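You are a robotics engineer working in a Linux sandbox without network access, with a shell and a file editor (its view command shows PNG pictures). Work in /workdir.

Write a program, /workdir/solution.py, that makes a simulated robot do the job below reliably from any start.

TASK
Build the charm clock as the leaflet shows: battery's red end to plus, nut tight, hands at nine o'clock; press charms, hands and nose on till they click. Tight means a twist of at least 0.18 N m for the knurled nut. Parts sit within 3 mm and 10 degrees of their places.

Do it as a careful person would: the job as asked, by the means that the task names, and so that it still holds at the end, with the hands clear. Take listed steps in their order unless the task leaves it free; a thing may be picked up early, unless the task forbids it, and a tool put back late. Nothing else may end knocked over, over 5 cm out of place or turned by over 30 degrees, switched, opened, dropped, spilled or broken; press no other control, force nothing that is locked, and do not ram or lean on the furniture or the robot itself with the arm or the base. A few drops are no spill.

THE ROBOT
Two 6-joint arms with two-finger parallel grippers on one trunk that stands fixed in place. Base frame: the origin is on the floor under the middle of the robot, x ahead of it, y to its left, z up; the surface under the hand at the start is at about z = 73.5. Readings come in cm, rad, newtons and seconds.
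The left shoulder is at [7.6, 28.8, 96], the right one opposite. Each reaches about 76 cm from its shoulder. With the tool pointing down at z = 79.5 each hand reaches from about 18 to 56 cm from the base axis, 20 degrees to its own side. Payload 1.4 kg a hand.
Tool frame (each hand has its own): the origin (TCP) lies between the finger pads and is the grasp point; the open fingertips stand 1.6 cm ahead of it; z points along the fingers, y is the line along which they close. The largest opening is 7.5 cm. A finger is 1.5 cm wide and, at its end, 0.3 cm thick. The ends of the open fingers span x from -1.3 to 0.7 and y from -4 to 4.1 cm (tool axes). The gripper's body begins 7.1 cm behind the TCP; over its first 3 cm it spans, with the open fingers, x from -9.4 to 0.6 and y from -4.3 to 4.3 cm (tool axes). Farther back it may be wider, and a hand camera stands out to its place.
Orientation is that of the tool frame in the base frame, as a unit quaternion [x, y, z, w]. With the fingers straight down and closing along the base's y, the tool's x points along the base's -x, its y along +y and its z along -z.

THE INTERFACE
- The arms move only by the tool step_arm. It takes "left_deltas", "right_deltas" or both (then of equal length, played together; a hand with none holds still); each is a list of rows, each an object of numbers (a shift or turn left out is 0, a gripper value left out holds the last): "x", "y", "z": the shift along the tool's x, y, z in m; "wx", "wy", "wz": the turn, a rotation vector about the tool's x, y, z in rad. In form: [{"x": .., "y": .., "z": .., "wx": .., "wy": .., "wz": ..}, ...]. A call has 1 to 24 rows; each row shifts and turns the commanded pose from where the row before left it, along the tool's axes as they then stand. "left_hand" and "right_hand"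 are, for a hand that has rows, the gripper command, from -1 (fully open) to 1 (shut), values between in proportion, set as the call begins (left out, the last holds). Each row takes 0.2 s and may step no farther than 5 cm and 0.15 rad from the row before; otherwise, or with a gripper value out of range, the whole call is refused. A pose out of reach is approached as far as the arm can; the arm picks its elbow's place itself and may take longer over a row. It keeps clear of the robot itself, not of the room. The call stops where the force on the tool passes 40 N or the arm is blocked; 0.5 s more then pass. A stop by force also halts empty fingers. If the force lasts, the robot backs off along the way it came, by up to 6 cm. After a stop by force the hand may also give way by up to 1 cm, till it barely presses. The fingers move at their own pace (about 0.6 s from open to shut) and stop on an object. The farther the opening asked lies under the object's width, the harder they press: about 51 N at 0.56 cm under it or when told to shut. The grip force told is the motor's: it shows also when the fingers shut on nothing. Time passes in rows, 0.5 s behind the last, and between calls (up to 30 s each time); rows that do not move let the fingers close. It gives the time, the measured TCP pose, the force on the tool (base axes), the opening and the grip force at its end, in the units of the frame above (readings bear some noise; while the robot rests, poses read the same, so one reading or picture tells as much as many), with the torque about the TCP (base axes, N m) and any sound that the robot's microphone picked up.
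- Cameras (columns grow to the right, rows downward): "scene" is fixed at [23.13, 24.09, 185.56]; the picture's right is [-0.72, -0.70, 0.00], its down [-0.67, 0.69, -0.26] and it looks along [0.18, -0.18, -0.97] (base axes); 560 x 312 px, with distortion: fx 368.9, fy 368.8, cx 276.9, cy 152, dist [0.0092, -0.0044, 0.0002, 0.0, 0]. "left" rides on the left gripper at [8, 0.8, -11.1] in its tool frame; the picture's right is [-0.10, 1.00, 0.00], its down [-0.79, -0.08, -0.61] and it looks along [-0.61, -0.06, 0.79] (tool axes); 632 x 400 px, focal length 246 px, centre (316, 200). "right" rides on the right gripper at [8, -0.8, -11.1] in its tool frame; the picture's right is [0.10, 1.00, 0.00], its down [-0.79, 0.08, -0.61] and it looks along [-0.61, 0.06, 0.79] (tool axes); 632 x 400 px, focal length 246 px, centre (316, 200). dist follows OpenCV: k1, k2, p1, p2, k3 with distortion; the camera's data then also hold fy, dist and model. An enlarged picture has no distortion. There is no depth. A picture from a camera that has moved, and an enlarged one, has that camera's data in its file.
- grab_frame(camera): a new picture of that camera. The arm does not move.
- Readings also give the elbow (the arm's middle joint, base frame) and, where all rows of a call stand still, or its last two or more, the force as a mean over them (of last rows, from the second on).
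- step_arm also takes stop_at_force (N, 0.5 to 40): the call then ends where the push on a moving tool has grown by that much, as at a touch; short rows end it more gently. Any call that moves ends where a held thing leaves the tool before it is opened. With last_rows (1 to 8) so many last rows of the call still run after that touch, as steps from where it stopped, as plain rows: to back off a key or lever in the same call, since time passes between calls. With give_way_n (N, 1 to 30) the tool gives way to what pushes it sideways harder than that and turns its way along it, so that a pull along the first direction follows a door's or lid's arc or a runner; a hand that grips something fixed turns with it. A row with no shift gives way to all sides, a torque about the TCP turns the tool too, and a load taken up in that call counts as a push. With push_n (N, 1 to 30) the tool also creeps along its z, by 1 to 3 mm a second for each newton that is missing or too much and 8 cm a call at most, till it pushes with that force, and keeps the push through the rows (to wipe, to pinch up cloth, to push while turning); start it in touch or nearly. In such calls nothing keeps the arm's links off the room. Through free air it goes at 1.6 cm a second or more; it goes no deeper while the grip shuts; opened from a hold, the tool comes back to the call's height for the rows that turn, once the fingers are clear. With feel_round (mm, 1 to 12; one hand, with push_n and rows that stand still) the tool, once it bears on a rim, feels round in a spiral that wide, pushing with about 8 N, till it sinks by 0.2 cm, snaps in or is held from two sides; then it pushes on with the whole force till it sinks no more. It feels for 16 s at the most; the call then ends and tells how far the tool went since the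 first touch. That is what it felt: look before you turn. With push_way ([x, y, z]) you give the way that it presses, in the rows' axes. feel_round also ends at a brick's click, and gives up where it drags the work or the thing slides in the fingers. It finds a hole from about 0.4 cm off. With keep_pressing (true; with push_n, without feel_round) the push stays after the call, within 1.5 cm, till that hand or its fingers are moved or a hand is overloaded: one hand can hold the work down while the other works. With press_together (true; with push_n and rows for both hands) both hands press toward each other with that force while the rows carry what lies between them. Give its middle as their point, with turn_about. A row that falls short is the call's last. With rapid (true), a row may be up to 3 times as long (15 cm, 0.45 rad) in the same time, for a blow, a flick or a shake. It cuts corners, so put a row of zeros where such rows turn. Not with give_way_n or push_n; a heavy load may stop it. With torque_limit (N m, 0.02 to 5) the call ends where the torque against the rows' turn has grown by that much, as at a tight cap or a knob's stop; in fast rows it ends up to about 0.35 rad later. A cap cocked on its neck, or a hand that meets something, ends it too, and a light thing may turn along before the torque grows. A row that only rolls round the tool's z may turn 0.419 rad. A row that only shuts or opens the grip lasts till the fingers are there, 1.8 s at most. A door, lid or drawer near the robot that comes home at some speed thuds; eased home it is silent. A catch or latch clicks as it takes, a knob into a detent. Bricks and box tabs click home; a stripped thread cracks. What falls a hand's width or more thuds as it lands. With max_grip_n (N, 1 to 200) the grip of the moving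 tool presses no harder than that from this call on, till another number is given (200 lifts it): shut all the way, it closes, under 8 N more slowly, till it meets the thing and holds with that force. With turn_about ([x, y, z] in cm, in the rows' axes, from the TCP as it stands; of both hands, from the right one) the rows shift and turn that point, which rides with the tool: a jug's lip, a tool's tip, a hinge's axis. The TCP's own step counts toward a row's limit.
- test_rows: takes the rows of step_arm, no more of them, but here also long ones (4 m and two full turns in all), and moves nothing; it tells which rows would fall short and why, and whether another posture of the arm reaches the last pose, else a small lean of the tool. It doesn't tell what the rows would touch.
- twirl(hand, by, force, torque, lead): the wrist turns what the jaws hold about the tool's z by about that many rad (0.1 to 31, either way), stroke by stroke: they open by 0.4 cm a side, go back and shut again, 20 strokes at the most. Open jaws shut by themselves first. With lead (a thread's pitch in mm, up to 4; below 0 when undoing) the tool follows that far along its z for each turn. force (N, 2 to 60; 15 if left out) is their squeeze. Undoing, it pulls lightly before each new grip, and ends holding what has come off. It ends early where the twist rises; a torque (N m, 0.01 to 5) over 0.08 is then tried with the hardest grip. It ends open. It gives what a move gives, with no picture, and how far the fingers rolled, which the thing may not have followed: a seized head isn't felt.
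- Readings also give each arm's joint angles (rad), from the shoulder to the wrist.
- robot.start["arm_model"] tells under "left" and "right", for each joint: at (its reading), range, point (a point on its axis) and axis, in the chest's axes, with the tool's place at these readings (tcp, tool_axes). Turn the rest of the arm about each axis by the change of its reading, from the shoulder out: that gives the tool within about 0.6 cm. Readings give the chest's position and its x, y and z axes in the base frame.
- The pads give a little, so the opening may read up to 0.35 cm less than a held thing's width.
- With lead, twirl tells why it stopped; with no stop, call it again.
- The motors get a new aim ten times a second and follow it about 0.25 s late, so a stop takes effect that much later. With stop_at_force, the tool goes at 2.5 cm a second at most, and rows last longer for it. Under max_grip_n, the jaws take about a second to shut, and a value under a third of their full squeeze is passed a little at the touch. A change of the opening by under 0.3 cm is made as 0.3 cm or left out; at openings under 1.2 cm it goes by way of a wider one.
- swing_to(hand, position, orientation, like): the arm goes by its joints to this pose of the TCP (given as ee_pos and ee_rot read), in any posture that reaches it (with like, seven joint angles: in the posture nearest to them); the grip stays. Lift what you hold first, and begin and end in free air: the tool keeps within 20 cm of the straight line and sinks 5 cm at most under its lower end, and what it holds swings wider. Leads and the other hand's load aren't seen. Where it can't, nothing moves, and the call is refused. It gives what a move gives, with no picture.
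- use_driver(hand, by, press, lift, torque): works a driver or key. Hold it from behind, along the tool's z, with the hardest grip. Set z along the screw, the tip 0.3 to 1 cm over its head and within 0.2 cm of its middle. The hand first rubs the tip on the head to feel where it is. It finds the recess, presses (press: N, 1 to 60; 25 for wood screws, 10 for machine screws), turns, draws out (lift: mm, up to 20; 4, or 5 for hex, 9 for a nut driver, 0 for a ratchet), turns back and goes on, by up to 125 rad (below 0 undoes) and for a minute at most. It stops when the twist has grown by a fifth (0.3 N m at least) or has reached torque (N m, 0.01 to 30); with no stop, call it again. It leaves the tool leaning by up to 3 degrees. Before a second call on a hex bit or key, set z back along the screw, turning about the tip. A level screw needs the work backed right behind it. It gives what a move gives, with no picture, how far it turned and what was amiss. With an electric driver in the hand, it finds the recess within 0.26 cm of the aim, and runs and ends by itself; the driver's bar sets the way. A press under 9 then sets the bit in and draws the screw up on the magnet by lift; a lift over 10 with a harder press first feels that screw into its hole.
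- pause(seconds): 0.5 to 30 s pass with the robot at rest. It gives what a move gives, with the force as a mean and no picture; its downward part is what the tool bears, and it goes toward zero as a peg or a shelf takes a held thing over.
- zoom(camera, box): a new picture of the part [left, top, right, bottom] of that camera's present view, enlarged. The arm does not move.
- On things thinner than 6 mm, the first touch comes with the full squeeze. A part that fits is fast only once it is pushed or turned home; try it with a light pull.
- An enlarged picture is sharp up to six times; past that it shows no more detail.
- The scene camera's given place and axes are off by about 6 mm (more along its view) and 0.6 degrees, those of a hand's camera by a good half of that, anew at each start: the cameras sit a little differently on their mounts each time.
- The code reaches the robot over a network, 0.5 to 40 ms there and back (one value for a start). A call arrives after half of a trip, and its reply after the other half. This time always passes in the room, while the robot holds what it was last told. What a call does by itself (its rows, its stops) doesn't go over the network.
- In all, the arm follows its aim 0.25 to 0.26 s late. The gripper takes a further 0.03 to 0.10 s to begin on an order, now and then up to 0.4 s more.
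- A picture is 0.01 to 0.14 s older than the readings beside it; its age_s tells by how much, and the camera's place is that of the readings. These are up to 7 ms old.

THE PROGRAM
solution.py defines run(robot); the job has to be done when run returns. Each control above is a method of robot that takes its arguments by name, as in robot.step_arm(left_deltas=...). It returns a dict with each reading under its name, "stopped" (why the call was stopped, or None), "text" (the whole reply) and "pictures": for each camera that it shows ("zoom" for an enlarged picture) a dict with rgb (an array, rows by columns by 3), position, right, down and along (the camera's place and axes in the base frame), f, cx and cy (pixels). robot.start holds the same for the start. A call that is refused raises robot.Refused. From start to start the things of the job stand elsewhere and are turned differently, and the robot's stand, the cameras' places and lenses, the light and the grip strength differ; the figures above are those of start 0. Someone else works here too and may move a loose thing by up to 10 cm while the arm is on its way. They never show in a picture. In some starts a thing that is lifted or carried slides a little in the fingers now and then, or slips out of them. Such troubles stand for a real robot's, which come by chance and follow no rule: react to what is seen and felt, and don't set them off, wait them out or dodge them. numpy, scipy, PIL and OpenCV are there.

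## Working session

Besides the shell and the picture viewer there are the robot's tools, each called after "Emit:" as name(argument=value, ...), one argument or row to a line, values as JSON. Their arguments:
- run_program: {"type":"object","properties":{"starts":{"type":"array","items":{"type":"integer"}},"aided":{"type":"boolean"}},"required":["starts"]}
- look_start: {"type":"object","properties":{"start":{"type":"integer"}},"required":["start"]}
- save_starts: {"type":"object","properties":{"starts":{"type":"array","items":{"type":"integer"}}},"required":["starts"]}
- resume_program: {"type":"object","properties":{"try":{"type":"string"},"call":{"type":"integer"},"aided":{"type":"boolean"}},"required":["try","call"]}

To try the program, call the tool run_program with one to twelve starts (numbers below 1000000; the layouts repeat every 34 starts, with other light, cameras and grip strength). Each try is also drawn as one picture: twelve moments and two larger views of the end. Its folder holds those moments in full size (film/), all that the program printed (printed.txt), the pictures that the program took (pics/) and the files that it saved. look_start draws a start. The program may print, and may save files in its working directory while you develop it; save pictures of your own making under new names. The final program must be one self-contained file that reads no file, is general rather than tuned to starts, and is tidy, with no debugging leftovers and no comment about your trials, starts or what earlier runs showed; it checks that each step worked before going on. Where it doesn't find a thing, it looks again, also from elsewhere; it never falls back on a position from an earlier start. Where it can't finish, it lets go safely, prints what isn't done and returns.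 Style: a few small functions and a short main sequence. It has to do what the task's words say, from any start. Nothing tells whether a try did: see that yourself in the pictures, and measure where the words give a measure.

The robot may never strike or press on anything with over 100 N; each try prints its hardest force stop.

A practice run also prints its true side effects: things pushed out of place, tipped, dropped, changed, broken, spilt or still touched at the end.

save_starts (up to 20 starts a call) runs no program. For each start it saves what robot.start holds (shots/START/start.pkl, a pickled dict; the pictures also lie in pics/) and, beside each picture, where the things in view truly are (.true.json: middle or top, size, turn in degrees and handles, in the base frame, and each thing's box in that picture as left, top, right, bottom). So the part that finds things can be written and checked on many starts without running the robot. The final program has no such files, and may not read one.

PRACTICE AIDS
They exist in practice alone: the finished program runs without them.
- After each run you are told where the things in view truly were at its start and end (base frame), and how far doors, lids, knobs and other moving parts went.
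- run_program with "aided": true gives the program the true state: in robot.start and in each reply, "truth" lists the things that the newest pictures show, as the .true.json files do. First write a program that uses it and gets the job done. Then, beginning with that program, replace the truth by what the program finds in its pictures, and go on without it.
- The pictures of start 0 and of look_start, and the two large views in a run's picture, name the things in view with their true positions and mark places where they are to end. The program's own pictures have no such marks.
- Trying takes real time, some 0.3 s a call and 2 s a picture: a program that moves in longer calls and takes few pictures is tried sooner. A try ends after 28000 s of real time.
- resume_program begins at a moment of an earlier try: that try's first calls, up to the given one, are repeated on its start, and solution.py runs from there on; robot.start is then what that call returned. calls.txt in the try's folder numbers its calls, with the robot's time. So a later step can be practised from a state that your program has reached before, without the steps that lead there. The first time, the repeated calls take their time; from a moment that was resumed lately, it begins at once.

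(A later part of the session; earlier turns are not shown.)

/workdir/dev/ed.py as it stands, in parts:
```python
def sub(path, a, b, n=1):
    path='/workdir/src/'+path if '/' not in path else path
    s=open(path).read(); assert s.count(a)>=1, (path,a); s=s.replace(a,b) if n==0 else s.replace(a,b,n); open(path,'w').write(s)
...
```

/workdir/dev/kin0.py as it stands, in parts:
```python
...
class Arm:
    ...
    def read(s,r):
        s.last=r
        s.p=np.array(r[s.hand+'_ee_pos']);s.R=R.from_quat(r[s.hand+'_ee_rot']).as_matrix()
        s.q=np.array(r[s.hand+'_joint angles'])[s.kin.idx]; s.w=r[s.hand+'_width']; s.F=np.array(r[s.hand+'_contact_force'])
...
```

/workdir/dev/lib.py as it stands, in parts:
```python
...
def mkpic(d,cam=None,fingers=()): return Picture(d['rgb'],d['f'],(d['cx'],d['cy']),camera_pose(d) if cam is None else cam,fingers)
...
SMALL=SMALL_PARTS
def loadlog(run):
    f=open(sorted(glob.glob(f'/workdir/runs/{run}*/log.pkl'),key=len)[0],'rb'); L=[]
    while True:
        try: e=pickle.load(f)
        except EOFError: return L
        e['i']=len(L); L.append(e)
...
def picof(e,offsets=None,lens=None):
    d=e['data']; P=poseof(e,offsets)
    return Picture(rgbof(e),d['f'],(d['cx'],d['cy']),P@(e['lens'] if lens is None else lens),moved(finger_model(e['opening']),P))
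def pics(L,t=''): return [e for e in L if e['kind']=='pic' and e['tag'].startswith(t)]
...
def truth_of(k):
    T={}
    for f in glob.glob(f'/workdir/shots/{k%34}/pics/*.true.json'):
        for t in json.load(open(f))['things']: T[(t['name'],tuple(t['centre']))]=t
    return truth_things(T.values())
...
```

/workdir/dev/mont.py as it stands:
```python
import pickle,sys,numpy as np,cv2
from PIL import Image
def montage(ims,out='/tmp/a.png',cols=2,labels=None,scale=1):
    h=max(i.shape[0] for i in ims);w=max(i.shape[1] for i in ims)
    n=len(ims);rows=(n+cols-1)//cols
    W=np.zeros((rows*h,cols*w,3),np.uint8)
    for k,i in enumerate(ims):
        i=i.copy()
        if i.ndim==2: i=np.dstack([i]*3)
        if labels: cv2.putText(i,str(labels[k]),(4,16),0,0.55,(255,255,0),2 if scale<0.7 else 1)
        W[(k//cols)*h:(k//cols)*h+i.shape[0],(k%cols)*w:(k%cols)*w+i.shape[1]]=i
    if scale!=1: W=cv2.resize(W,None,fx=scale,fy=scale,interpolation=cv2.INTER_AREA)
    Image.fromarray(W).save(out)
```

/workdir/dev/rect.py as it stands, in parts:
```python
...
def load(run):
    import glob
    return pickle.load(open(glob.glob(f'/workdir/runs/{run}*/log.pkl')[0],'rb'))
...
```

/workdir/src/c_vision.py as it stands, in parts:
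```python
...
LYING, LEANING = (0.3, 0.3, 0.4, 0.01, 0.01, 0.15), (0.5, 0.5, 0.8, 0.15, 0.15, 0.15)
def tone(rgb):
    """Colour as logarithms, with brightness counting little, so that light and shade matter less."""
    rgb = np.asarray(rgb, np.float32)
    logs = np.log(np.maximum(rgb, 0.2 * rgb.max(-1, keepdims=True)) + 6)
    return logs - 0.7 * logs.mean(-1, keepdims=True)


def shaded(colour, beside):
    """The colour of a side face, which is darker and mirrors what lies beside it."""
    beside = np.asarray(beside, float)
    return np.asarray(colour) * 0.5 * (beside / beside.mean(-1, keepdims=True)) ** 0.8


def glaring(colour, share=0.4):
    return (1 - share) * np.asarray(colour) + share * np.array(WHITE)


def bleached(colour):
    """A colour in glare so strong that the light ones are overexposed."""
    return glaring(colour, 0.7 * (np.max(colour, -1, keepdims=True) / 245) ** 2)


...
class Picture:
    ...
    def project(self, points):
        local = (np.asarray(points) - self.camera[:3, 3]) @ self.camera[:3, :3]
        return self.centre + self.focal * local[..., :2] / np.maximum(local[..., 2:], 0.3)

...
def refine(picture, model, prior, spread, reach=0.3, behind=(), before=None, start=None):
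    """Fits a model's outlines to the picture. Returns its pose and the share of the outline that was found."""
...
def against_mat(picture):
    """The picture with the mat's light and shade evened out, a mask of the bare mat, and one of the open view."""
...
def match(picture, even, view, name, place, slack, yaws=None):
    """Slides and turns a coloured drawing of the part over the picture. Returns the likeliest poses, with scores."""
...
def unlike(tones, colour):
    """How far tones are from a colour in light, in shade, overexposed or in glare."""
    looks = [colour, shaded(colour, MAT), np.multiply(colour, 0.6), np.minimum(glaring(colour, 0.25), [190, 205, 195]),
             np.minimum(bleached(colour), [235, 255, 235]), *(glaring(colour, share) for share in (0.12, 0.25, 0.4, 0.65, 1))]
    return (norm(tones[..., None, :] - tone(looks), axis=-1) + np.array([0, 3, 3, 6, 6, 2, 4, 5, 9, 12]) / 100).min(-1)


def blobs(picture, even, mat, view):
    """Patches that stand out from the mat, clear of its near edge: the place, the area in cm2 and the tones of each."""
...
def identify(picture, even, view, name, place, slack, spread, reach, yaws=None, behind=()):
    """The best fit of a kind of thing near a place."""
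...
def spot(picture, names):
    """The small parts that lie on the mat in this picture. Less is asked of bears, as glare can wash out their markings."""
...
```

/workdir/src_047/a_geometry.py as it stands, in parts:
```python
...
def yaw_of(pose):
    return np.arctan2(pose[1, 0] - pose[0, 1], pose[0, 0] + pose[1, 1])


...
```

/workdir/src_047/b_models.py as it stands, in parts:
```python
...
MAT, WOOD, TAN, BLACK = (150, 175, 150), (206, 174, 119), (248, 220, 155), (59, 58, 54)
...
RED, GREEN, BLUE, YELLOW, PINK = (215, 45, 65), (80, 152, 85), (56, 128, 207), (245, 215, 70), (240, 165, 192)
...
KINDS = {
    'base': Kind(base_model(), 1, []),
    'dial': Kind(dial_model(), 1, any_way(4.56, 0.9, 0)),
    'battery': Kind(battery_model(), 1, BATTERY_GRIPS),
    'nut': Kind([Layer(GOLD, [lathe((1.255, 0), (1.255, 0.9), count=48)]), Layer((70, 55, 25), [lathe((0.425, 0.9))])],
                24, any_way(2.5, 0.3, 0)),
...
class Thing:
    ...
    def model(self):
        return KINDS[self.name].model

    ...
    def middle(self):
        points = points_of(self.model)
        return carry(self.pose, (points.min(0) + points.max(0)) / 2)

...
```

```bash
cd /workdir; cat src/i_fit.py; cat dev/w7.py; cat dev/mk.sh dev/final.sh dev/x13.py
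```

```text
# ---------------------------------------------------------------- fitting the parts

TOUCH, PRESSES, NUT_PUSH, TIGHT = 3, (8, 16, 22), 7, 0.36


def lower(load, goal, step):
    """Lowers a load in short moves, each aimed anew, until it is down or does not yield to a light push."""
    arm, stalls, push = load.arm, 0, 0
    arm.move(load.tool_at(goal, step.entry + 0.4), least=4)
    report('near', load, goal)  # DBG
    for _ in range(20):
        height = load.height(goal)
        if stalls < 2:
            arm.follow(arm.line(load.tool_at(goal, max(height - 0.7, step.rest - 0.35))), push, least=5)
        else:
            push = TOUCH
            arm.press(push)
        report('down', load, goal)  # DBG
        stalls = stalls + 1 if load.height(goal) > height - 0.2 else 0
        if load.gone or load.height(goal) < step.rest + 0.1 or stalls == 3:
            break
    if stalls < 3:
        arm.press(TOUCH)


def press_home(arm):
    """Presses harder and harder until it clicks."""
    for push in PRESSES:
        if not arm.clicked:
            arm.press(push)
            log_text('   press', push, arm.reply[arm.side + '_contact_force'], arm.clicked)  # DBG


def touch_down(bench, load, place, step, aim, leeway):
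    """Looks at the clock and the load, lowers it and looks again. Returns how far from its place it has come to rest."""
    sighted = step.name != 'dial'
    if sighted:
        bench.keep_track(load.arm, load.layers, 0.6)
    load.check(moved(bench.clock(), bench.base.pose))
    if load.tips < KINDS[step.name].least_tip - leeway:
        raise Trouble(f'the {step.name} has slid too deep between the fingers')
    load.arm.clicked = False
    lower(load, shift(*aim) @ bench.base.pose @ place, step)
    report('touch', load, bench.base.pose @ place)  # DBG
    if sighted:
        bench.locate(load.arm, load.layers)
    return (load.pose - bench.base.pose @ place)[:3, 3]


def seat(bench, load, place, step):
    """Brings a load down on its place and presses it home. Where it does not go in, it is lifted and aimed anew.

    The click may come as late as the start of that lift; the hand then goes back down, as the clock hangs on the part.
    The dial hides the shaft from the camera, so its aim goes round the expected place instead.
    A part that has had a mishap and will not click is taken to be face down, which may look just the same.
    """
    arm, blind, aim, refusals = load.arm, step.name == 'dial', np.zeros(2), 0
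    arm.travel(load.tool_at(bench.base.pose @ place, step.entry + 1.5))
    for attempt in range(9):
        miss = touch_down(bench, load, place, step, aim, 0.02 * max(6 - attempt, 0))
        log_text('   MISS', step.name, arm.side, 'aim', aim * 10, 'miss', miss * 10, 'tips', load.tips)  # DBG
        entered = not load.gone and miss[2] < step.rest + 0.5 and norm(miss[:2]) < step.slack
        if entered and step.clicks:
            press_home(arm)
        arm.press(0)
        down = arm.pose
        if arm.clicked or entered and not step.clicks:
            return
        arm.lift(max(step.entry - miss[2], 0) + 4.5)
        if arm.clicked:
            return arm.move(down, least=4, rest=3)
        refusals += entered
        if refusals == 3:
            break
        arm.move(load.tool_at(bench.base.pose @ place, max(step.entry, miss[2]) + 1.5), least=2, rest=2)
        aim = oval(0.3, count=7)[3 * attempt % 7] * (attempt > 0) if blind else aim - 0.5 * np.clip(miss[:2], -0.2, 0.2)
    if refusals == 3 and f'{step.name}, face down' in bench.kinds([step.name]):
        load.thing.name += ', face down'
    raise Trouble(f'the {step.name} does not go on')


def nut_strokes(bench):
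    """The arm with the best stroke round the shaft, and its tool's poses relative to the nut's seat."""
    axis, choices = bench.base.pose @ shift(z=DIAL_SEAT + MUZZLE_TOP), []
    for arm in bench.arms:
        outward = np.arctan2(*(axis - arm.shoulder)[1::-1, 3])
        for pitch in np.arange(0.1, 0.7, 0.05):
            tools = np.array([tool_on(Grip(heading, 0, 0, 0, 0.3, 0), pitch) for heading in outward + np.arange(2, -2, -0.06)])
            margins = arm.margin(shift(*axis[:3, 3]) @ tools)
            for least in (0.2, 0.1):
                runs, count = ndimage.label(margins > least)
                if count:
                    stroke = tools[runs == np.bincount(runs[runs > 0]).argmax()]
                    choices.append((min(len(stroke), 45) - 40 * pitch + 500 * least * (len(stroke) > 12), arm, stroke))
    if not choices:
        raise Trouble('the nut is out of reach')
    return max(choices, key=lambda choice: choice[0])[1:]


def screw(arm, tools, slow):
    """Turns the gripped nut through these poses, leaning on it so that the clock stays put.

    Once the twist has grown it goes on in a few short steps. Returns how many of these are left, or None when the nut is tight.
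    """
    done = 0
    while done < len(tools) - 1 and arm.opening > 2:
        part = tools[done + 1:done + (2 if slow else 22)]
        stopped = arm.follow(list(inverse(arm.shoulder, part)), NUT_PUSH, rest=2 if slow else 0, least=3 if slow else 1,
                             **({} if slow else {'torque_limit': 0.12}))
        log_text('screw', slow, arm.torque, (arm.pose @ np.r_[PAD, 1] - tools[0] @ np.r_[PAD, 1])[:3], np.degrees(yaw_of(arm.pose @ turn(1, np.pi))), arm.opening, arm.reply[arm.side + '_contact_force'][2], stopped)  # DBG
        if slow and arm.torque > TIGHT:
            return None
        slow = 3 if stopped or arm.torque > 0.13 else max(slow - 1, 0)
        done = max(done + 1, norm(tools[:, :3, :3] - arm.pose[:3, :3], axis=(1, 2)).argmin())
    return slow


def nut_gap(bench, arm):
    """How far the camera sees the nut above its seat."""
    bench.keep_track(arm)
    dial, nut = (Thing(thing.name, bench.base.pose @ thing.pose) for thing in bench.fitted[1:3])
    tag('nut')  # DBG
    picture = arm.look(around(nut, 1.5))
    pose, _ = refine(picture, nut.model, nut.pose, (0.05, 0.05, 0.5, 0.005, 0.005, 0.01), 0.4, dial.layers,
                     moved(shaft_model(5.9), bench.base.pose) + picture.screens)
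    log_text('nut gap', (pose - nut.pose)[2, 3], _)  # DBG
    return (pose - nut.pose)[2, 3]


def tighten(bench):
    """Screws the nut down stroke by stroke until the twist shows that it is tight."""
    arm, tools = nut_strokes(bench)
    bench.use(arm)
    slow = 0
    for stroke in range(1500 // len(tools)):
        axis = shift(*carry(bench.base.pose, [0, 0, DIAL_SEAT + MUZZLE_TOP]))
        if stroke:
            back = norm(tools[:, :3, :3] - arm.pose[:3, :3], axis=(1, 2)).argmin()
            arm.follow(list(inverse(arm.shoulder, shift(z=1.2) @ axis @ tools[back::-1][::-2][::-1])), rest=3)
        else:
            arm.travel(shift(z=1.2) @ axis @ tools[0], opening=4.2)
        bench.keep_track(arm)
        axis = shift(*carry(bench.base.pose, [0, 0, DIAL_SEAT + MUZZLE_TOP]))
        arm.come_round(axis @ tools[0])
        arm.grip(0)
        if abs(arm.opening - 2.45) < 0.25:
            level = shift(z=(arm.pose - axis @ tools[0])[2, 3])
            log_text('nut grip', arm.opening, (arm.pose - axis @ tools[0])[:3, 3])  # DBG
            arm.press(NUT_PUSH)
            slow = screw(arm, level @ axis @ tools, slow)
        arm.relax()
        arm.grip(4.2)
        if slow is None:
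            arm.lift()
            if nut_gap(bench, arm) > 0.25:
                raise Trouble('the nut has stuck above its seat')
            bench.tight = True
            return
    raise Trouble('the nut does not get tight')


def fit(bench, step):
    """Does one step of the leaflet."""
    load, place = fetch(bench, step)
    seat(bench, load, place, step)
    bench.load = None
    bench.loose.remove(load.thing)
    bench.fitted.append(Thing(step.name, place))
    load.let_go(0.8)
    bench.locate(load.arm, reach=1.2)
    tag('after'); load.arm.look(around(Thing(step.name, bench.base.pose @ place), 1))  # DBG
    log_text('truth', [(t['centre'], t['foot_top_z'], t['yaw'], t['tilt']) for t in load.arm.robot.last.get('truth', []) if step.name in t['name'] and norm(t['centre'][:2] - (bench.base.pose @ place)[:2, 3]) < 4], (bench.base.pose @ place)[:3, 3], np.degrees(yaw_of(bench.base.pose @ place)))  # DBG


exec(open('/workdir/dev/lib.py').read())
run,name=sys.argv[1],sys.argv[2]; P=np.array([float(x) for x in sys.argv[3].split(',')]); ims=[]
for e in pics(loadlog(run)):
    if e['tag'] in ('tile','around','hover'):
        pic=picof(e); u=pic.project(P)
        if (u>30).all() and (u<pic.size-30).all():
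            even,mat,view=against_mat(pic); x,y=u.astype(int)
            t=identify(pic,even,view,name,np.r_[P[:2],TABLE],0.8,LYING,0.2)
            print(e['call'],'top',pic.smooth[y-3:y+3,x-3:x+3].mean((0,1)),'mat',pic.smooth[y-30,x-30],t.middle,np.degrees(yaw_of(t.pose)).round(),round(t.share,2),round(t.likeness,2),[(p[:2].round(1),round(a,1),round(np.mean(unlike(tt,KINDS[name].model[0].colour)<0.3),2)) for p,a,tt in blobs(pic,even,mat,view) if norm(p[:2]-P[:2])<3])
            a=np.clip(even,0,255).astype(np.uint8); m=a.copy(); m[view&~mat]=255,0,0
            ims.append(np.hstack([cv2.resize(cv2.getRectSubPix(im,(90,90),tuple(u)),None,fx=3.5,fy=3.5,interpolation=cv2.INTER_CUBIC) for im in (pic.rgb,a,m,overlay(pic,[t]))]))
cv2.imwrite('/tmp/a.png',np.vstack(ims[:4])[...,::-1])
#!/bin/bash
# mk.sh script [run call]
cd /workdir; cat src/[a-y]_*.py dev/dbg.py "$1" > solution.py
if [ -n "$2" ]; then echo "STATE='$(base64 -w0 runs/$2/state_$3.pkl)'" >> solution.py; fi
python -m py_compile solution.py
#!/bin/bash
cd /workdir; cat src/[a-y]_*.py | grep -v '# DBG$' > solution.py; python -m py_compile solution.py; python -m pyflakes solution.py 2>/dev/null; wc -l solution.py


def resume(bench):
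    for step in STEPS[len(bench.fitted):]:
        log_text('STEP', len(bench.fitted), step.name)
        persist(bench, fit, step)
        if step.name == 'nut':
            persist(bench, tighten)
        persist(bench, slide_home)
        snap(bench, step.name)
    log_text('DONE'); print('DONE')


def main(bench,extra):
    try:
        build(bench)
    finally:
        withdraw(bench)
```

```bash
cd /workdir; cat dev/lib.py | head -60; python dev/w7.py 048_start32 'yellow bear' 31.2,-24.8,74.4
```

```text
import glob,pickle,json,sys,time
src=''.join(open(f).read() for f in sorted(glob.glob('/workdir/src/[a-y]_*.py')))
exec(compile(src,'src','exec'))
from mont import montage
np.set_printoptions(precision=2,suppress=True,linewidth=170)
def mkpic(d,cam=None,fingers=()): return Picture(d['rgb'],d['f'],(d['cx'],d['cy']),camera_pose(d) if cam is None else cam,fingers)
def overlay(pic,things,im=None,extra=()):
    im=pic.rgb.copy() if im is None else im
    for t in things:
        L=t.layers if isinstance(t,Thing) else t
        P=outline_samples(pic,L,range(len(L)))[0]
        for u in pic.project(P).astype(int): im[u[1],u[0]]=(0,0,255)
        if isinstance(t,Thing):
            u=pic.project(t.pose[:3,3]).astype(int); cv2.putText(im,f'{t.name} {t.share:.2f}',(int(u[0])-20,int(u[1])-12),0,0.35,(255,255,0))
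    return im
SMALL=SMALL_PARTS
def loadlog(run):
    f=open(sorted(glob.glob(f'/workdir/runs/{run}*/log.pkl'),key=len)[0],'rb'); L=[]
    while True:
        try: e=pickle.load(f)
        except EOFError: return L
        e['i']=len(L); L.append(e)
def rgbof(e): return np.ascontiguousarray(cv2.imdecode(e['data']['rgb'],1)[...,::-1])
def poseof(e,offsets=None): return e['pose'] if 'pose' in e else forward(SHOULDERS[e['side']],e['reading']+(e['offsets'] if offsets is None else offsets))
def picof(e,offsets=None,lens=None):
    d=e['data']; P=poseof(e,offsets)
    return Picture(rgbof(e),d['f'],(d['cx'],d['cy']),P@(e['lens'] if lens is None else lens),moved(finger_model(e['opening']),P))
def pics(L,t=''): return [e for e in L if e['kind']=='pic' and e['tag'].startswith(t)]
def log(*a,**k): pass
def tag(t): pass
def log_text(*a): print(*[round(float(x), 2) if isinstance(x, (float, np.floating)) else x for x in a])
import re
NAMES={'bear face dial':'dial','clock battery':'battery','knurled nut':'nut','pink heart charm':'heart','gold star charm':'star','hour hand':'hour hand','minute hand':'minute hand'}
def truth_things(lst):
    out=[]
    for t in lst:
        n=NAMES.get(t['name'],t['name'].replace(' charm',''))
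        if 'nose' in n: n='nose'
        if n not in KINDS: continue
        yaw=np.radians(t['yaw']+(90 if n=='hour hand' else 0)); P=points_of(KINDS[n].model); mid=(P.min(0)+P.max(0))/2
        out.append(Thing(n,flat(*t['centre'][:2],t['foot_top_z'][0],yaw)@shift(-mid[0],-mid[1],0),1))
    return out
def truth_of(k):
    T={}
    for f in glob.glob(f'/workdir/shots/{k%34}/pics/*.true.json'):
        for t in json.load(open(f))['things']: T[(t['name'],tuple(t['centre']))]=t
    return truth_things(T.values())
def fake(run,call):
    S=pickle.load(open(f'/workdir/runs/{run}/state_{call}.pkl','rb'))
    th=lambda x: Thing(*x[1:]) if isinstance(x,tuple) else [th(y) for y in x] if isinstance(x,list) else x
    b=Bench.__new__(Bench); b.tried=[]; b.dice=np.random.default_rng(0); b.tight=False; b.upset=set(); b.__dict__.update({k:th(v) for k,v in S['bench'].items()}); b.arms=[]
    for d in S['arms']:
        a=Arm.__new__(Arm); a.__dict__.update(d); b.arms.append(a)
    return b
75 top [248.76 251.83 210.27] mat [223.97 245.81 222.33] [ 31.2  -24.72  74.06] 0.0 0.0 0.0 [(array([ 30.7, -24.2]), np.float64(8.2), np.float64(0.6)), (array([ 30.9, -24. ]), np.float64(0.3), np.float64(0.06)), (array([ 31.3, -25.3]), np.float64(0.3), np.float64(0.11))]
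```

View /tmp/a.png

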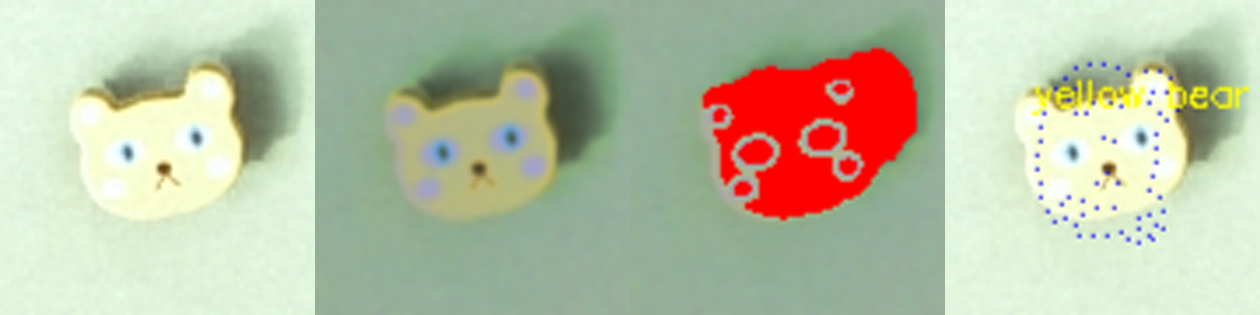

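```bash
cd /workdir; cat > dev/w8.py <<'E'
exec(open('/workdir/dev/lib.py').read())
run,name=sys.argv[1],sys.argv[2]; P=np.array([float(x) for x in sys.argv[3].split(',')]); ims=[]
for e in pics(loadlog(run)):
    if e['tag'] in ('tile','around','hover'):
        pic=picof(e); u=pic.project(P)
        if (u>30).all() and (u<pic.size-30).all():
            even,mat,view=against_mat(pic); x,y=u.astype(int)
            print('even',even[y-8:y-4,x-3:x+3].mean((0,1)), 'unlike',unlike(tone(even[y-8:y-4,x-3:x+3].mean((0,1))),YELLOW),'frommat',norm(tone(even[y-8:y-4,x-3:x+3].mean((0,1)))-tone(MAT)))
            for p,a,tt in blobs(pic,even,mat,view):
                if norm(p[:2]-P[:2])<3 and a>1:
                    for g in match(pic,even,view,name,p,0.8):
                        pose,share=refine(pic,g.model,g.pose,LYING,0.2)
                        print(e['call'],g.middle,np.degrees(yaw_of(g.pose)).round(),round(g.likeness,2),'->',np.degrees(yaw_of(pose)).round(),round(share,2))
E
python dev/w8.py 048_start32 'yellow bear' 31.2,-24.8,74.4; ls runs/047_start32/pics | wc -l; cat dev/r2.py; python - <<'E'
exec(open('/workdir/dev/lib.py').read())
for t in truth_of(32):
    if 'yellow' in t.name: print(t.name,t.middle,np.degrees(yaw_of(t.pose)))
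E
```

```text
even [179.01 183.56 132.24] unlike 0.21678264200687408 frommat 0.20746197
75 [ 30.98 -24.65  74.06] 110.0 -0.03 -> 108.0 0.52
75 [ 30.88 -24.77  74.06] -70.0 -0.09 -> -69.0 0.19
1562
exec(open('/workdir/dev/lib.py').read())
run=sys.argv[1]; P=np.array([float(x) for x in sys.argv[2].split(',')]); lo,hi=map(int,sys.argv[3].split(','))
ims=[]
for f in sorted(glob.glob(f'/workdir/runs/{run}/pics/*.json'),key=lambda f:int(f.split('/')[-1].split('_')[0])):
    n=int(f.split('/')[-1].split('_')[0])
    if 'scene' in f or not lo<=n<=hi: continue
    d=json.load(open(f)); d['rgb']=cv2.imread(f[:-4]+'png')[...,::-1].copy()
    if 'f' not in d: continue
    pic=mkpic(d); u=pic.project(P)
    if (u>5).all() and (u<pic.size-5).all() and (P-pic.camera[:3,3])@pic.camera[:3,2]>0:
        im=d['rgb']; cv2.circle(im,tuple(map(int,u)),25,(255,0,0),1); im=cv2.resize(im,(316,200),interpolation=cv2.INTER_AREA); cv2.putText(im,f"{n} {np.round(d['position'])}",(3,12),0,0.45,(255,255,0)); ims.append(im)
print(len(ims)); ims=ims[:20]; ims+=[np.zeros((200,316,3),np.uint8)]*(-len(ims)%4 if ims else 4)
cv2.imwrite(sys.argv[4],np.vstack([np.hstack(ims[i:i+4]) for i in range(0,len(ims),4)])[...,::-1])Traceback (most recent call last):
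  File "<stdin>", line 1, in <module>
  File "<string>", line 4, in <module>
ModuleNotFoundError: No module named 'mont'
```

```bash
cd /workdir; cat > dev/w9.py <<'E'
exec(open('/workdir/dev/lib.py').read())
run=sys.argv[1]; name=sys.argv[2]; P=np.array([float(x) for x in sys.argv[3].split(',')]); lo,hi=map(int,sys.argv[4].split(','))
ims=[]
for f in sorted(glob.glob(f'/workdir/runs/{run}/pics/*.json'),key=lambda f:int(f.split('/')[-1].split('_')[0])):
    n=int(f.split('/')[-1].split('_')[0])
    if 'zoom' not in f or not lo<=n<=hi: continue
    d=json.load(open(f))
    if 'f' not in d or abs(d['f']-492)>5: continue
    d['rgb']=np.zeros((400,632,3),np.uint8)
    pic=mkpic(d); u=pic.project(P)
    if (u>45).all() and (u<pic.size-45).all() and (P-pic.camera[:3,3])@pic.camera[:3,2]>0:
        d['rgb']=cv2.imread(f[:-4]+'png')[...,::-1].copy(); pic=mkpic(d)
        even,mat,view=against_mat(pic)
        out=[]
        for p,a,tt in blobs(pic,even,mat,view):
            if norm(p[:2]-P[:2])<4 and a>1:
                t=identify(pic,even,view,name,p,0.8,LYING,0.2); out.append((p[:2].round(1),round(a,1),round(np.mean(unlike(tt,KINDS[name].model[0].colour)<0.3),2),round(t.share,2),round(t.likeness,2)))
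        print(n,np.round(d['position']),[(t.name,round(t.share,2),round(t.likeness,2)) for t in spot(pic,[name]) if norm(t.middle-P)<4],out)
        a=np.clip(even,0,255).astype(np.uint8)
        ims.append(np.vstack([cv2.resize(cv2.getRectSubPix(im,(100,100),tuple(u)),None,fx=1.5,fy=1.5,interpolation=cv2.INTER_CUBIC) for im in (pic.rgb,a)]))
        if len(ims)==24: break
ims+=[np.zeros_like(ims[0])]*(-len(ims)%8)
cv2.imwrite('/tmp/a.png',np.vstack([np.hstack(ims[i:i+8]) for i in range(0,len(ims),8)])[...,::-1])
E
time python dev/w9.py 047_start32 'yellow bear' 31.2,-24.8,74.4 0,3000 | cut -c1-260
```

```text
96 [ 25. -24. 109.] [] [(array([ 29.9, -23.9]), np.float64(8.4), np.float64(0.56), 0.0, 0.0)]
527 [ 25. -26. 109.] [] [(array([ 29.3, -23.6]), np.float64(7.0), np.float64(0.23), 0.0, 0.0)]
553 [ 21. -18. 109.] [] [(array([ 29.8, -24.8]), np.float64(8.5), np.float64(0.46), 0.0, 0.0)]
554 [ 21. -18. 109.] [] [(array([ 29.9, -24.9]), np.float64(9.3), np.float64(0.52), 0.0, 0.0)]
566 [ 25. -35. 110.] [] [(array([ 30.2, -23.1]), np.float64(9.5), np.float64(0.64), 0.0, 0.0)]
567 [ 25. -35. 110.] [] [(array([ 30.2, -23.1]), np.float64(9.0), np.float64(0.65), 0.0, 0.0)]
583 [ 33.   4. 103.] [] [(array([ 32.9, -27. ]), np.float64(7.6), np.float64(0.54), 0.0, 0.0)]
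646 [ 25. -26. 109.] [] [(array([ 29.9, -23.8]), np.float64(8.0), np.float64(0.58), 0.0, 0.0)]
671 [ 21. -18. 109.] [] [(array([ 29.9, -24.9]), np.float64(9.2), np.float64(0.52), 0.0, 0.0)]
672 [ 21. -18. 109.] [] [(array([ 29.9, -24.9]), np.float64(9.5), np.float64(0.52), 0.0, 0.0)]
685 [ 25. -35. 110.] [] [(array([ 30.3, -23.2]), np.float64(9.9), np.float64(0.65), 0.0, 0.0)]
686 [ 25. -35. 110.] [] [(array([ 30.2, -23.2]), np.float64(9.5), np.float64(0.64), 0.0, 0.0)]
693 [ 30.  11. 107.] [] [(array([ 33. , -25.5]), np.float64(6.8), np.float64(0.5), 0.0, 0.0)]
814 [ 25. -26. 109.] [] [(array([ 29.9, -24. ]), np.float64(8.6), np.float64(0.59), 0.0, 0.0)]
839 [ 22. -19. 109.] [] [(array([ 29.9, -25.1]), np.float64(9.7), np.float64(0.54), 0.0, 0.0)]
840 [ 22. -19. 109.] [] [(array([ 29.9, -25.1]), np.float64(9.7), np.float64(0.54), 0.0, 0.0)]
853 [ 24. -37. 109.] [] [(array([ 30.1, -23.1]), np.float64(8.0), np.float64(0.63), 0.0, 0.0)]
854 [ 24. -37. 109.] [] [(array([ 30.2, -23.3]), np.float64(9.4), np.float64(0.66), 0.0, 0.0)]
861 [ 32.  15. 106.] [] [(array([ 33.2, -25. ]), np.float64(6.9), np.float64(0.54), 0.0, 0.0)]
984 [ 24. -23. 109.] [] [(array([ 29.9, -24.1]), np.float64(8.7), np.float64(0.58), 0.0, 0.0)]
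1010 [ 22. -20. 109.] [] [(array([ 29.8, -24.8]), np.float64(9.3), np.float64(0.53), 0.0, 0.0)]
1011 [ 22. -20. 109.] [] [(array([ 29.8, -24.8]), np.float64(9.3), np.float64(0.52), 0.0, 0.0)]
1023 [ 24. -37. 109.] [] [(array([ 30.3, -23.2]), np.float64(9.0), np.float64(0.67), 0.0, 0.0)]
1024 [ 24. -37. 109.] [] [(array([ 30.3, -23.2]), np.float64(10.1), np.float64(0.65), 0.0, 0.0)]
real	0m36.221s
user	0m35.164s
sys	0m1.374s
```

View /tmp/a.png

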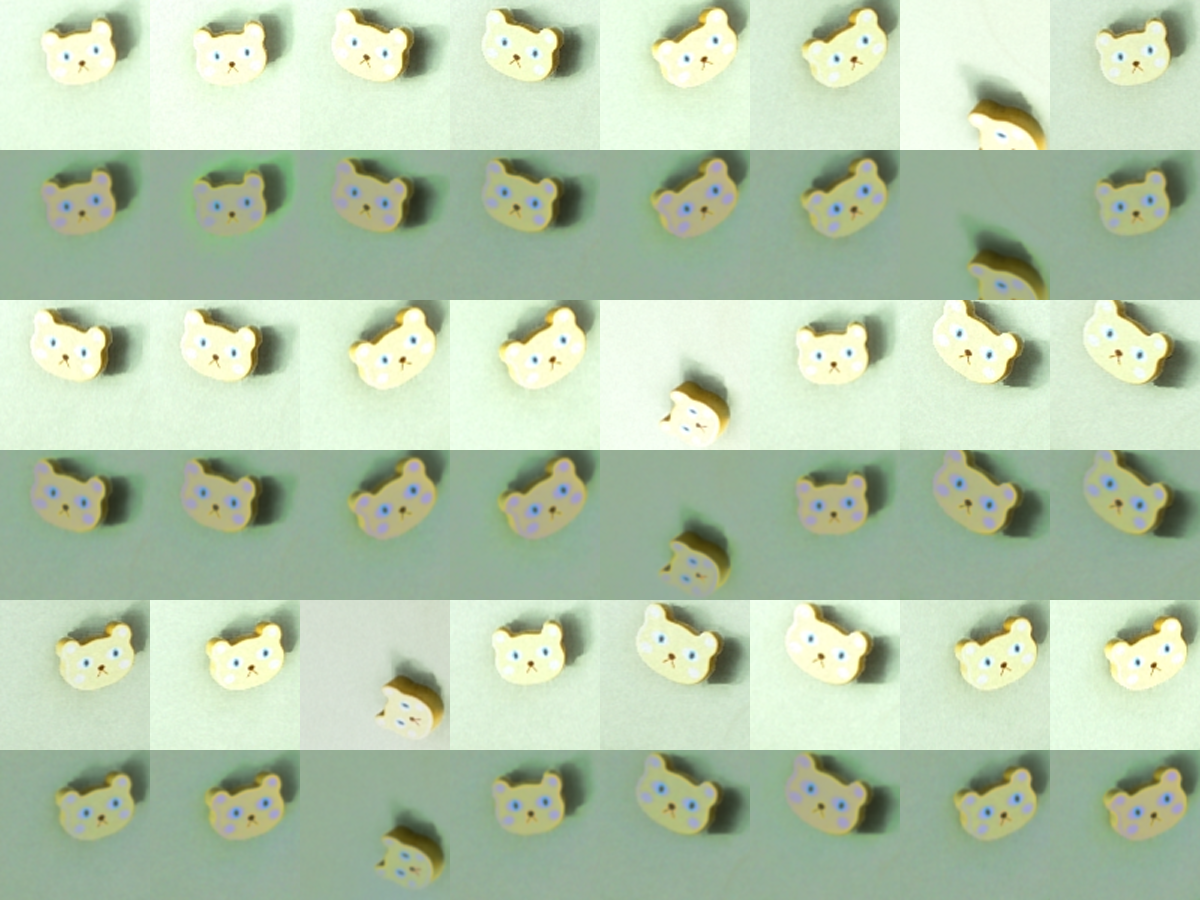

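```bash
cd /workdir; cat dev/ed.py; python - <<'E'
exec(open('/workdir/dev/ed.py').read())
sub('c_vision.py',"""    looks = [colour, shaded(colour, MAT), np.multiply(colour, 0.6), np.minimum(glaring(colour, 0.25), [190, 205, 195]),
             np.minimum(bleached(colour), [235, 255, 235]), *(glaring(colour, share) for share in (0.12, 0.25, 0.4, 0.65, 1))]
    return (norm(tones[..., None, :] - tone(looks), axis=-1) + np.array([0, 3, 3, 6, 6, 2, 4, 5, 9, 12]) / 100).min(-1)
""","""    looks = [colour, shaded(colour, MAT), np.multiply(colour, 0.6), np.minimum(glaring(colour, 0.25), [190, 205, 195]),
             np.minimum(bleached(colour), [235, 255, 235]), 0.72 * bleached(colour),
             *(glaring(colour, share) for share in (0.12, 0.25, 0.4, 0.65, 1))]
    return (norm(tones[..., None, :] - tone(looks), axis=-1) + np.array([0, 3, 3, 6, 6, 5, 2, 4, 5, 9, 12]) / 100).min(-1)
""")
E
time python dev/w9.py 047_start32 'yellow bear' 31.2,-24.8,74.4 0,3000 | sed 's/np.float64//g; s/array//g' | cut -c1-200;  python dev/w8.py 048_start32 'yellow bear' 31.2,-24.8,74.4
```

```text
def sub(path, a, b, n=1):
    path='/workdir/src/'+path if '/' not in path else path
    s=open(path).read(); assert s.count(a)>=1, (path,a); s=s.replace(a,b) if n==0 else s.replace(a,b,n); open(path,'w').write(s)
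def between(path, a, b, new):
    path='/workdir/src/'+path if '/' not in path else path
    s=open(path).read(); i=s.index(a); j=s.index(b,i) if b else len(s); open(path,'w').write(s[:i]+new+s[j:])
96 [ 25. -24. 109.] [('yellow bear', 0.45, 0.15)] [(([ 29.9, -23.9]), (8.4), (0.59), 0.45, 0.15)]
527 [ 25. -26. 109.] [] [(([ 29.3, -23.6]), (7.0), (0.27), 0.0, 0.0)]
553 [ 21. -18. 109.] [] [(([ 29.8, -24.8]), (8.5), (0.49), 0.43, 0.11)]
554 [ 21. -18. 109.] [('yellow bear', 0.51, 0.09)] [(([ 29.9, -24.9]), (9.3), (0.55), 0.51, 0.09)]
566 [ 25. -35. 110.] [('yellow bear', 0.48, 0.17)] [(([ 30.2, -23.1]), (9.5), (0.66), 0.48, 0.17)]
567 [ 25. -35. 110.] [('yellow bear', 0.52, 0.13)] [(([ 30.2, -23.1]), (9.0), (0.66), 0.52, 0.13)]
583 [ 33.   4. 103.] [('yellow bear', 0.44, 0.14)] [(([ 32.9, -27. ]), (7.6), (0.59), 0.44, 0.14)]
646 [ 25. -26. 109.] [('yellow bear', 0.49, 0.07)] [(([ 29.9, -23.8]), (8.0), (0.61), 0.49, 0.07)]
671 [ 21. -18. 109.] [('yellow bear', 0.47, 0.15)] [(([ 29.9, -24.9]), (9.2), (0.54), 0.47, 0.15)]
672 [ 21. -18. 109.] [('yellow bear', 0.47, 0.16)] [(([ 29.9, -24.9]), (9.5), (0.54), 0.47, 0.16)]
685 [ 25. -35. 110.] [('yellow bear', 0.57, 0.2)] [(([ 30.3, -23.2]), (9.9), (0.66), 0.57, 0.2)]
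686 [ 25. -35. 110.] [('yellow bear', 0.55, 0.18)] [(([ 30.2, -23.2]), (9.5), (0.66), 0.55, 0.18)]
693 [ 30.  11. 107.] [('yellow bear', 0.47, 0.09)] [(([ 33. , -25.5]), (6.8), (0.56), 0.47, 0.09)]
814 [ 25. -26. 109.] [('yellow bear', 0.45, 0.18)] [(([ 29.9, -24. ]), (8.6), (0.62), 0.45, 0.18)]
839 [ 22. -19. 109.] [('yellow bear', 0.48, 0.13)] [(([ 29.9, -25.1]), (9.7), (0.55), 0.48, 0.13)]
840 [ 22. -19. 109.] [('yellow bear', 0.5, 0.08)] [(([ 29.9, -25.1]), (9.7), (0.56), 0.5, 0.08)]
853 [ 24. -37. 109.] [('yellow bear', 0.54, 0.09)] [(([ 30.1, -23.1]), (8.0), (0.64), 0.54, 0.09)]
854 [ 24. -37. 109.] [('yellow bear', 0.54, 0.2)] [(([ 30.2, -23.3]), (9.4), (0.68), 0.54, 0.2)]
861 [ 32.  15. 106.] [('yellow bear', 0.54, 0.11)] [(([ 33.2, -25. ]), (6.9), (0.56), 0.54, 0.11)]
984 [ 24. -23. 109.] [('yellow bear', 0.51, 0.12)] [(([ 29.9, -24.1]), (8.7), (0.6), 0.51, 0.12)]
1010 [ 22. -20. 109.] [('yellow bear', 0.53, 0.07)] [(([ 29.8, -24.8]), (9.3), (0.55), 0.53, 0.07)]
1011 [ 22. -20. 109.] [('yellow bear', 0.5, 0.14)] [(([ 29.8, -24.8]), (9.3), (0.54), 0.5, 0.14)]
1023 [ 24. -37. 109.] [('yellow bear', 0.55, 0.15)] [(([ 30.3, -23.2]), (9.0), (0.69), 0.55, 0.15)]
1024 [ 24. -37. 109.] [('yellow bear', 0.56, 0.21)] [(([ 30.3, -23.2]), (10.1), (0.67), 0.56, 0.21)]
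even [179.01 183.56 132.24] unlike 0.08910871967673302 frommat 0.20746197
75 [ 30.98 -24.65  74.06] 110.0 0.12 -> 108.0 0.52
75 [ 30.88 -24.77  74.06] -70.0 0.04 -> -69.0 0.19
real	0m41.417s
user	0m40.507s
sys	0m1.305s
```

```bash
cd /workdir; ls -d runs/04[0-9]_* runs/05* | while read d; do [ -f $d/log.pkl ] && echo -n "$(basename $d) "; done; echo
cat > dev/w10.py <<'E'
import sys
s=open('/workdir/dev/lib.py').read().replace('/workdir/src/','/workdir/'+sys.argv[1]+'/'); exec(s)
for run in sys.argv[2:]:
    k=int(run.split('start')[1]); T=[t for t in truth_of(k) if t.name in SMALL]; hits=0; ghosts=[]; best={}
    n=0
    for e in pics(loadlog(run),'tile'):
        if e['data']['f']<400: continue
        n+=1
        if n>18: break
        for t in spot(picof(e),SMALL):
            m=[u for u in T if u.name==t.name and norm((u.middle-t.middle)[:2])<2]
            if m: hits+=1; best[id(m[0])]=max(best.get(id(m[0]),0),t.score)
            else: ghosts.append((t.name,tuple(t.middle[:2].round().astype(int).tolist()),round(t.score,2)))
    print(sys.argv[1],run,'hits',hits,'found',len(best),'of',len(T),'min score',round(min(best.values()),2),'ghosts',ghosts,flush=True)
E
```

```text
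040_start17 040_start42 040_start69 040_start71 040_start73 040_start74 040_start75 040_start78 040_start81 040_start82 040_start83 040_start9 041_start39 042_start102 042_start103 042_start104 042_start105 042_start106 042_start107 042_start108 042_start112 042_start84 042_start85 042_start86 042_start87 044_start84 045_start84 046_start11 046_start22 046_start23 046_start45 046_start56 046_start57 048_start27 048_start32 049_start27 050_start27 051_start27 
```

```bash
cd /workdir; R="048_start32 040_start78 042_start86 046_start11 046_start22 046_start57 040_start42 042_start103 042_start106 042_start87"; export OMP_NUM_THREADS=1 OPENBLAS_NUM_THREADS=1; (timeout 560 python dev/w10.py src_047 $R > /tmp/old.txt 2>&1 &) ; timeout 560 python dev/w10.py src $R > /tmp/new.txt 2>&1; sleep 3; paste -d'\n' /tmp/old.txt /tmp/new.txt | cut -c1-330
```

```text
Traceback (most recent call last):
Traceback (most recent call last):
  File "/workdir/dev/w10.py", line 14, in <module>
  File "/workdir/dev/w10.py", line 14, in <module>
    print(sys.argv[1],run,'hits',hits,'found',len(best),'of',len(T),'min score',round(min(best.values()),2),'ghosts',ghosts,flush=True)
ValueError: min() iterable argument is empty
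ValueError: min() iterable argument is empty
```

```bash
cd /workdir; python - <<'E'
import sys; sys.path.insert(0,'dev')
exec(open('/workdir/dev/lib.py').read())
print([(e['call'],round(e['data']['f'])) for e in pics(loadlog('048_start32'),'tile')])
print([(t.name,t.middle.round(0)) for t in truth_of(32)])
print(glob.glob('/workdir/shots/*')[:50])
E
```

```text
[(32, 246), (33, 492), (34, 492), (35, 492), (37, 492), (38, 492), (39, 492), (41, 492), (42, 492), (43, 492), (70, 492), (71, 492), (72, 492), (74, 492), (75, 492), (76, 492), (78, 492), (79, 492), (80, 492)]
[]
['/workdir/shots/3', '/workdir/shots/8', '/workdir/shots/5', '/workdir/shots/17', '/workdir/shots/9', '/workdir/shots/2', '/workdir/shots/11', '/workdir/shots/13', '/workdir/shots/6', '/workdir/shots/14', '/workdir/shots/19', '/workdir/shots/7', '/workdir/shots/0', '/workdir/shots/10', '/workdir/shots/18', '/workdir/shots/15', '/workdir/shots/12', '/workdir/shots/16', '/workdir/shots/4', '/workdir/shots/1']
```

Emit:
save_starts(
  starts=[20,21,22,23,24,25,26,27,28,29,30,31,32,33],
)

```text
shots/20: start.pkl, pics/000_scene.true.json, pics/000_right.true.json, pics/000_left.true.json
shots/21: start.pkl, pics/000_scene.true.json, pics/000_right.true.json, pics/000_left.true.json
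shots/22: start.pkl, pics/000_scene.true.json, pics/000_right.true.json, pics/000_left.true.json
shots/23: start.pkl, pics/000_scene.true.json, pics/000_right.true.json, pics/000_left.true.json
shots/24: start.pkl, pics/000_scene.true.json, pics/000_right.true.json, pics/000_left.true.json
shots/25: start.pkl, pics/000_scene.true.json, pics/000_right.true.json, pics/000_left.true.json
shots/26: start.pkl, pics/000_scene.true.json, pics/000_right.true.json, pics/000_left.true.json
shots/27: start.pkl, pics/000_scene.true.json, pics/000_right.true.json, pics/000_left.true.json
shots/28: start.pkl, pics/000_scene.true.json, pics/000_right.true.json, pics/000_left.true.json
shots/29: start.pkl, pics/000_scene.true.json, pics/000_right.true.json, pics/000_left.true.json
shots/30: start.pkl, pics/000_scene.true.json, pics/000_right.true.json, pics/000_left.true.json
shots/31: start.pkl, pics/000_scene.true.json, pics/000_right.true.json, pics/000_left.true.json
shots/32: start.pkl, pics/000_scene.true.json, pics/000_right.true.json, pics/000_left.true.json
shots/33: start.pkl, pics/000_scene.true.json, pics/000_right.true.json, pics/000_left.true.json
```

```bash
cd /workdir; R="048_start32 040_start78 042_start86 046_start11 046_start22 046_start57 040_start42 042_start103 042_start106 042_start87"; export OMP_NUM_THREADS=1 OPENBLAS_NUM_THREADS=1; (timeout 560 python dev/w10.py src_047 $R > /tmp/old.txt 2>&1 &) ; timeout 560 python dev/w10.py src $R > /tmp/new.txt 2>&1; sleep 3; paste -d'\n' /tmp/old.txt /tmp/new.txt | cut -c1-330
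```

```text
src_047 048_start32 hits 47 found 13 of 15 min score 1.26 ghosts [('nose', (68, 28), 1.43), ('nose', (68, 28), 1.5), ('minute hand', (65, -21), 1.5), ('minute hand', (65, -21), 1.53), ('nose', (68, 28), 1.43)]
src 048_start32 hits 51 found 15 of 15 min score 0.65 ghosts [('minute hand', (65, -20), 0.85), ('nose', (68, 28), 1.44), ('nose', (68, 28), 1.5), ('minute hand', (65, -21), 1.52), ('minute hand', (65, -21), 1.55), ('nose', (68, 28), 1.44)]
src_047 040_start78 hits 55 found 15 of 15 min score 1.07 ghosts [('nose', (47, -9), 1.46), ('hour hand', (50, -4), 0.82), ('nose', (48, -9), 1.34), ('minute hand', (57, -19), 1.45), ('nose', (47, -10), 1.29), ('minute hand', (57, -19), 1.45), ('nose', (47, -10), 1.33), ('minute hand', (57, -19), 1.48)]
src 040_start78 hits 57 found 15 of 15 min score 1.2 ghosts [('nose', (47, -9), 1.47), ('hour hand', (50, -4), 0.82), ('nose', (48, -9), 1.35), ('minute hand', (57, -19), 1.49), ('nose', (47, -10), 1.29), ('minute hand', (57, -19), 1.47), ('nose', (47, -10), 1.33), ('minute hand', (57, -19), 1.49)]
src_047 042_start86 hits 49 found 15 of 15 min score 1.02 ghosts [('minute hand', (61, -15), 1.39), ('heart', (38, -23), 0.9), ('nose', (52, -33), 1.39), ('nose', (52, -33), 1.37), ('nose', (52, -33), 1.37), ('nose', (52, -33), 1.36), ('minute hand', (62, -16), 1.46), ('hour hand', (61, 5), 0.98), ('minute hand', (62, -16), 1.47
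src 042_start86 hits 50 found 15 of 15 min score 1.04 ghosts [('minute hand', (61, -15), 1.41), ('heart', (38, -23), 0.9), ('nose', (52, -33), 1.4), ('nose', (52, -33), 1.37), ('nose', (52, -33), 1.37), ('nose', (52, -33), 1.37), ('minute hand', (62, -16), 1.48), ('hour hand', (61, 5), 0.98), ('minute hand', (62, -16), 1.5)]
src_047 046_start11 hits 46 found 15 of 15 min score 1.02 ghosts [('nose', (61, 14), 1.46), ('minute hand', (67, -29), 1.09), ('nose', (61, 14), 1.46), ('star', (36, -37), 0.9), ('star', (36, -37), 0.95), ('minute hand', (68, -30), 1.52), ('minute hand', (67, -30), 1.5), ('nose', (61, 14), 1.49)]
src 046_start11 hits 46 found 15 of 15 min score 0.97 ghosts [('nose', (61, 14), 1.46), ('minute hand', (67, -29), 1.04), ('nose', (61, 14), 1.47), ('star', (36, -37), 0.93), ('star', (36, -37), 0.97), ('minute hand', (68, -30), 1.54), ('minute hand', (67, -30), 1.52), ('nose', (61, 14), 1.5)]
src_047 046_start22 hits 55 found 15 of 15 min score 1.05 ghosts [('minute hand', (56, -13), 1.38), ('minute hand', (56, -13), 1.37), ('nose', (64, 19), 1.31), ('minute hand', (56, -13), 1.3), ('minute hand', (56, -13), 1.23), ('minute hand', (56, -13), 1.45), ('minute hand', (56, -13), 1.47), ('nose', (64, 19), 1.15)]
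src 046_start22 hits 55 found 15 of 15 min score 1.06 ghosts [('minute hand', (56, -13), 1.4), ('minute hand', (56, -13), 1.4), ('nose', (64, 19), 1.31), ('minute hand', (56, -13), 1.32), ('minute hand', (56, -13), 1.25), ('minute hand', (56, -13), 1.48), ('minute hand', (56, -13), 1.5), ('nose', (64, 19), 1.16)]
src_047 046_start57 hits 53 found 15 of 15 min score 0.87 ghosts [('nose', (48, 1), 1.17), ('nose', (48, 1), 1.12), ('nose', (48, 1), 1.21), ('minute hand', (59, -10), 1.48), ('nose', (77, 25), 0.93), ('nose', (49, 1), 1.39), ('nose', (49, 1), 1.33), ('minute hand', (59, -10), 1.45), ('nose', (49, 1), 1.29), ('minute hand', (59,
src 046_start57 hits 53 found 15 of 15 min score 0.89 ghosts [('nose', (48, 1), 1.18), ('nose', (48, 1), 1.13), ('nose', (48, 1), 1.22), ('minute hand', (59, -10), 1.51), ('nose', (77, 25), 0.93), ('nose', (49, 1), 1.4), ('nose', (49, 1), 1.34), ('minute hand', (59, -10), 1.48), ('nose', (49, 1), 1.3), ('minute hand', (59, -10),
src_047 040_start42 hits 54 found 15 of 15 min score 0.69 ghosts [('nose', (50, 14), 1.26), ('nose', (50, 14), 1.3), ('nose', (50, 14), 1.21), ('minute hand', (63, -20), 1.41), ('nose', (50, 14), 1.27), ('nose', (50, 13), 1.4), ('minute hand', (63, -20), 1.33), ('minute hand', (63, -20), 1.51), ('hour hand', (51, 15), 0.99)]
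src 040_start42 hits 54 found 15 of 15 min score 0.74 ghosts [('nose', (50, 14), 1.27), ('nose', (50, 14), 1.31), ('nose', (50, 14), 1.21), ('minute hand', (63, -20), 1.43), ('nose', (50, 14), 1.27), ('nose', (50, 13), 1.41), ('minute hand', (63, -20), 1.34), ('minute hand', (63, -20), 1.53), ('hour hand', (51, 15), 0.99)]
src_047 042_start103 hits 52 found 15 of 15 min score 1.31 ghosts [('minute hand', (61, -21), 1.37), ('nose', (65, 1), 1.47), ('nose', (65, 1), 1.38), ('minute hand', (61, -22), 1.36), ('minute hand', (61, -22), 1.45), ('nose', (65, 1), 1.48), ('nose', (65, 1), 1.48)]
src 042_start103 hits 52 found 15 of 15 min score 1.31 ghosts [('minute hand', (61, -21), 1.37), ('nose', (65, 1), 1.48), ('nose', (65, 1), 1.39), ('minute hand', (61, -22), 1.37), ('minute hand', (61, -22), 1.47), ('nose', (65, 1), 1.48), ('nose', (65, 1), 1.48)]
src_047 042_start106 hits 48 found 15 of 15 min score 1.25 ghosts [('minute hand', (59, -21), 0.99), ('minute hand', (59, -22), 1.41), ('nose', (27, -20), 1.28), ('nose', (27, -20), 1.29), ('minute hand', (59, -22), 1.48)]
src 042_start106 hits 48 found 15 of 15 min score 1.25 ghosts [('minute hand', (59, -21), 1.02), ('minute hand', (59, -22), 1.44), ('nose', (27, -20), 1.28), ('nose', (27, -20), 1.29), ('minute hand', (59, -22), 1.51)]
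src_047 042_start87 hits 55 found 15 of 15 min score 1.17 ghosts [('nose', (57, 29), 1.41), ('nose', (57, 29), 1.35), ('minute hand', (66, -24), 1.4), ('nose', (57, 29), 1.41), ('nose', (57, 29), 1.39), ('minute hand', (66, -24), 1.45), ('minute hand', (66, -24), 1.43)]
src 042_start87 hits 55 found 15 of 15 min score 1.18 ghosts [('nose', (57, 29), 1.41), ('nose', (57, 29), 1.36), ('minute hand', (66, -24), 1.43), ('nose', (57, 29), 1.41), ('nose', (57, 29), 1.4), ('minute hand', (66, -24), 1.49), ('minute hand', (66, -24), 1.47)]
```

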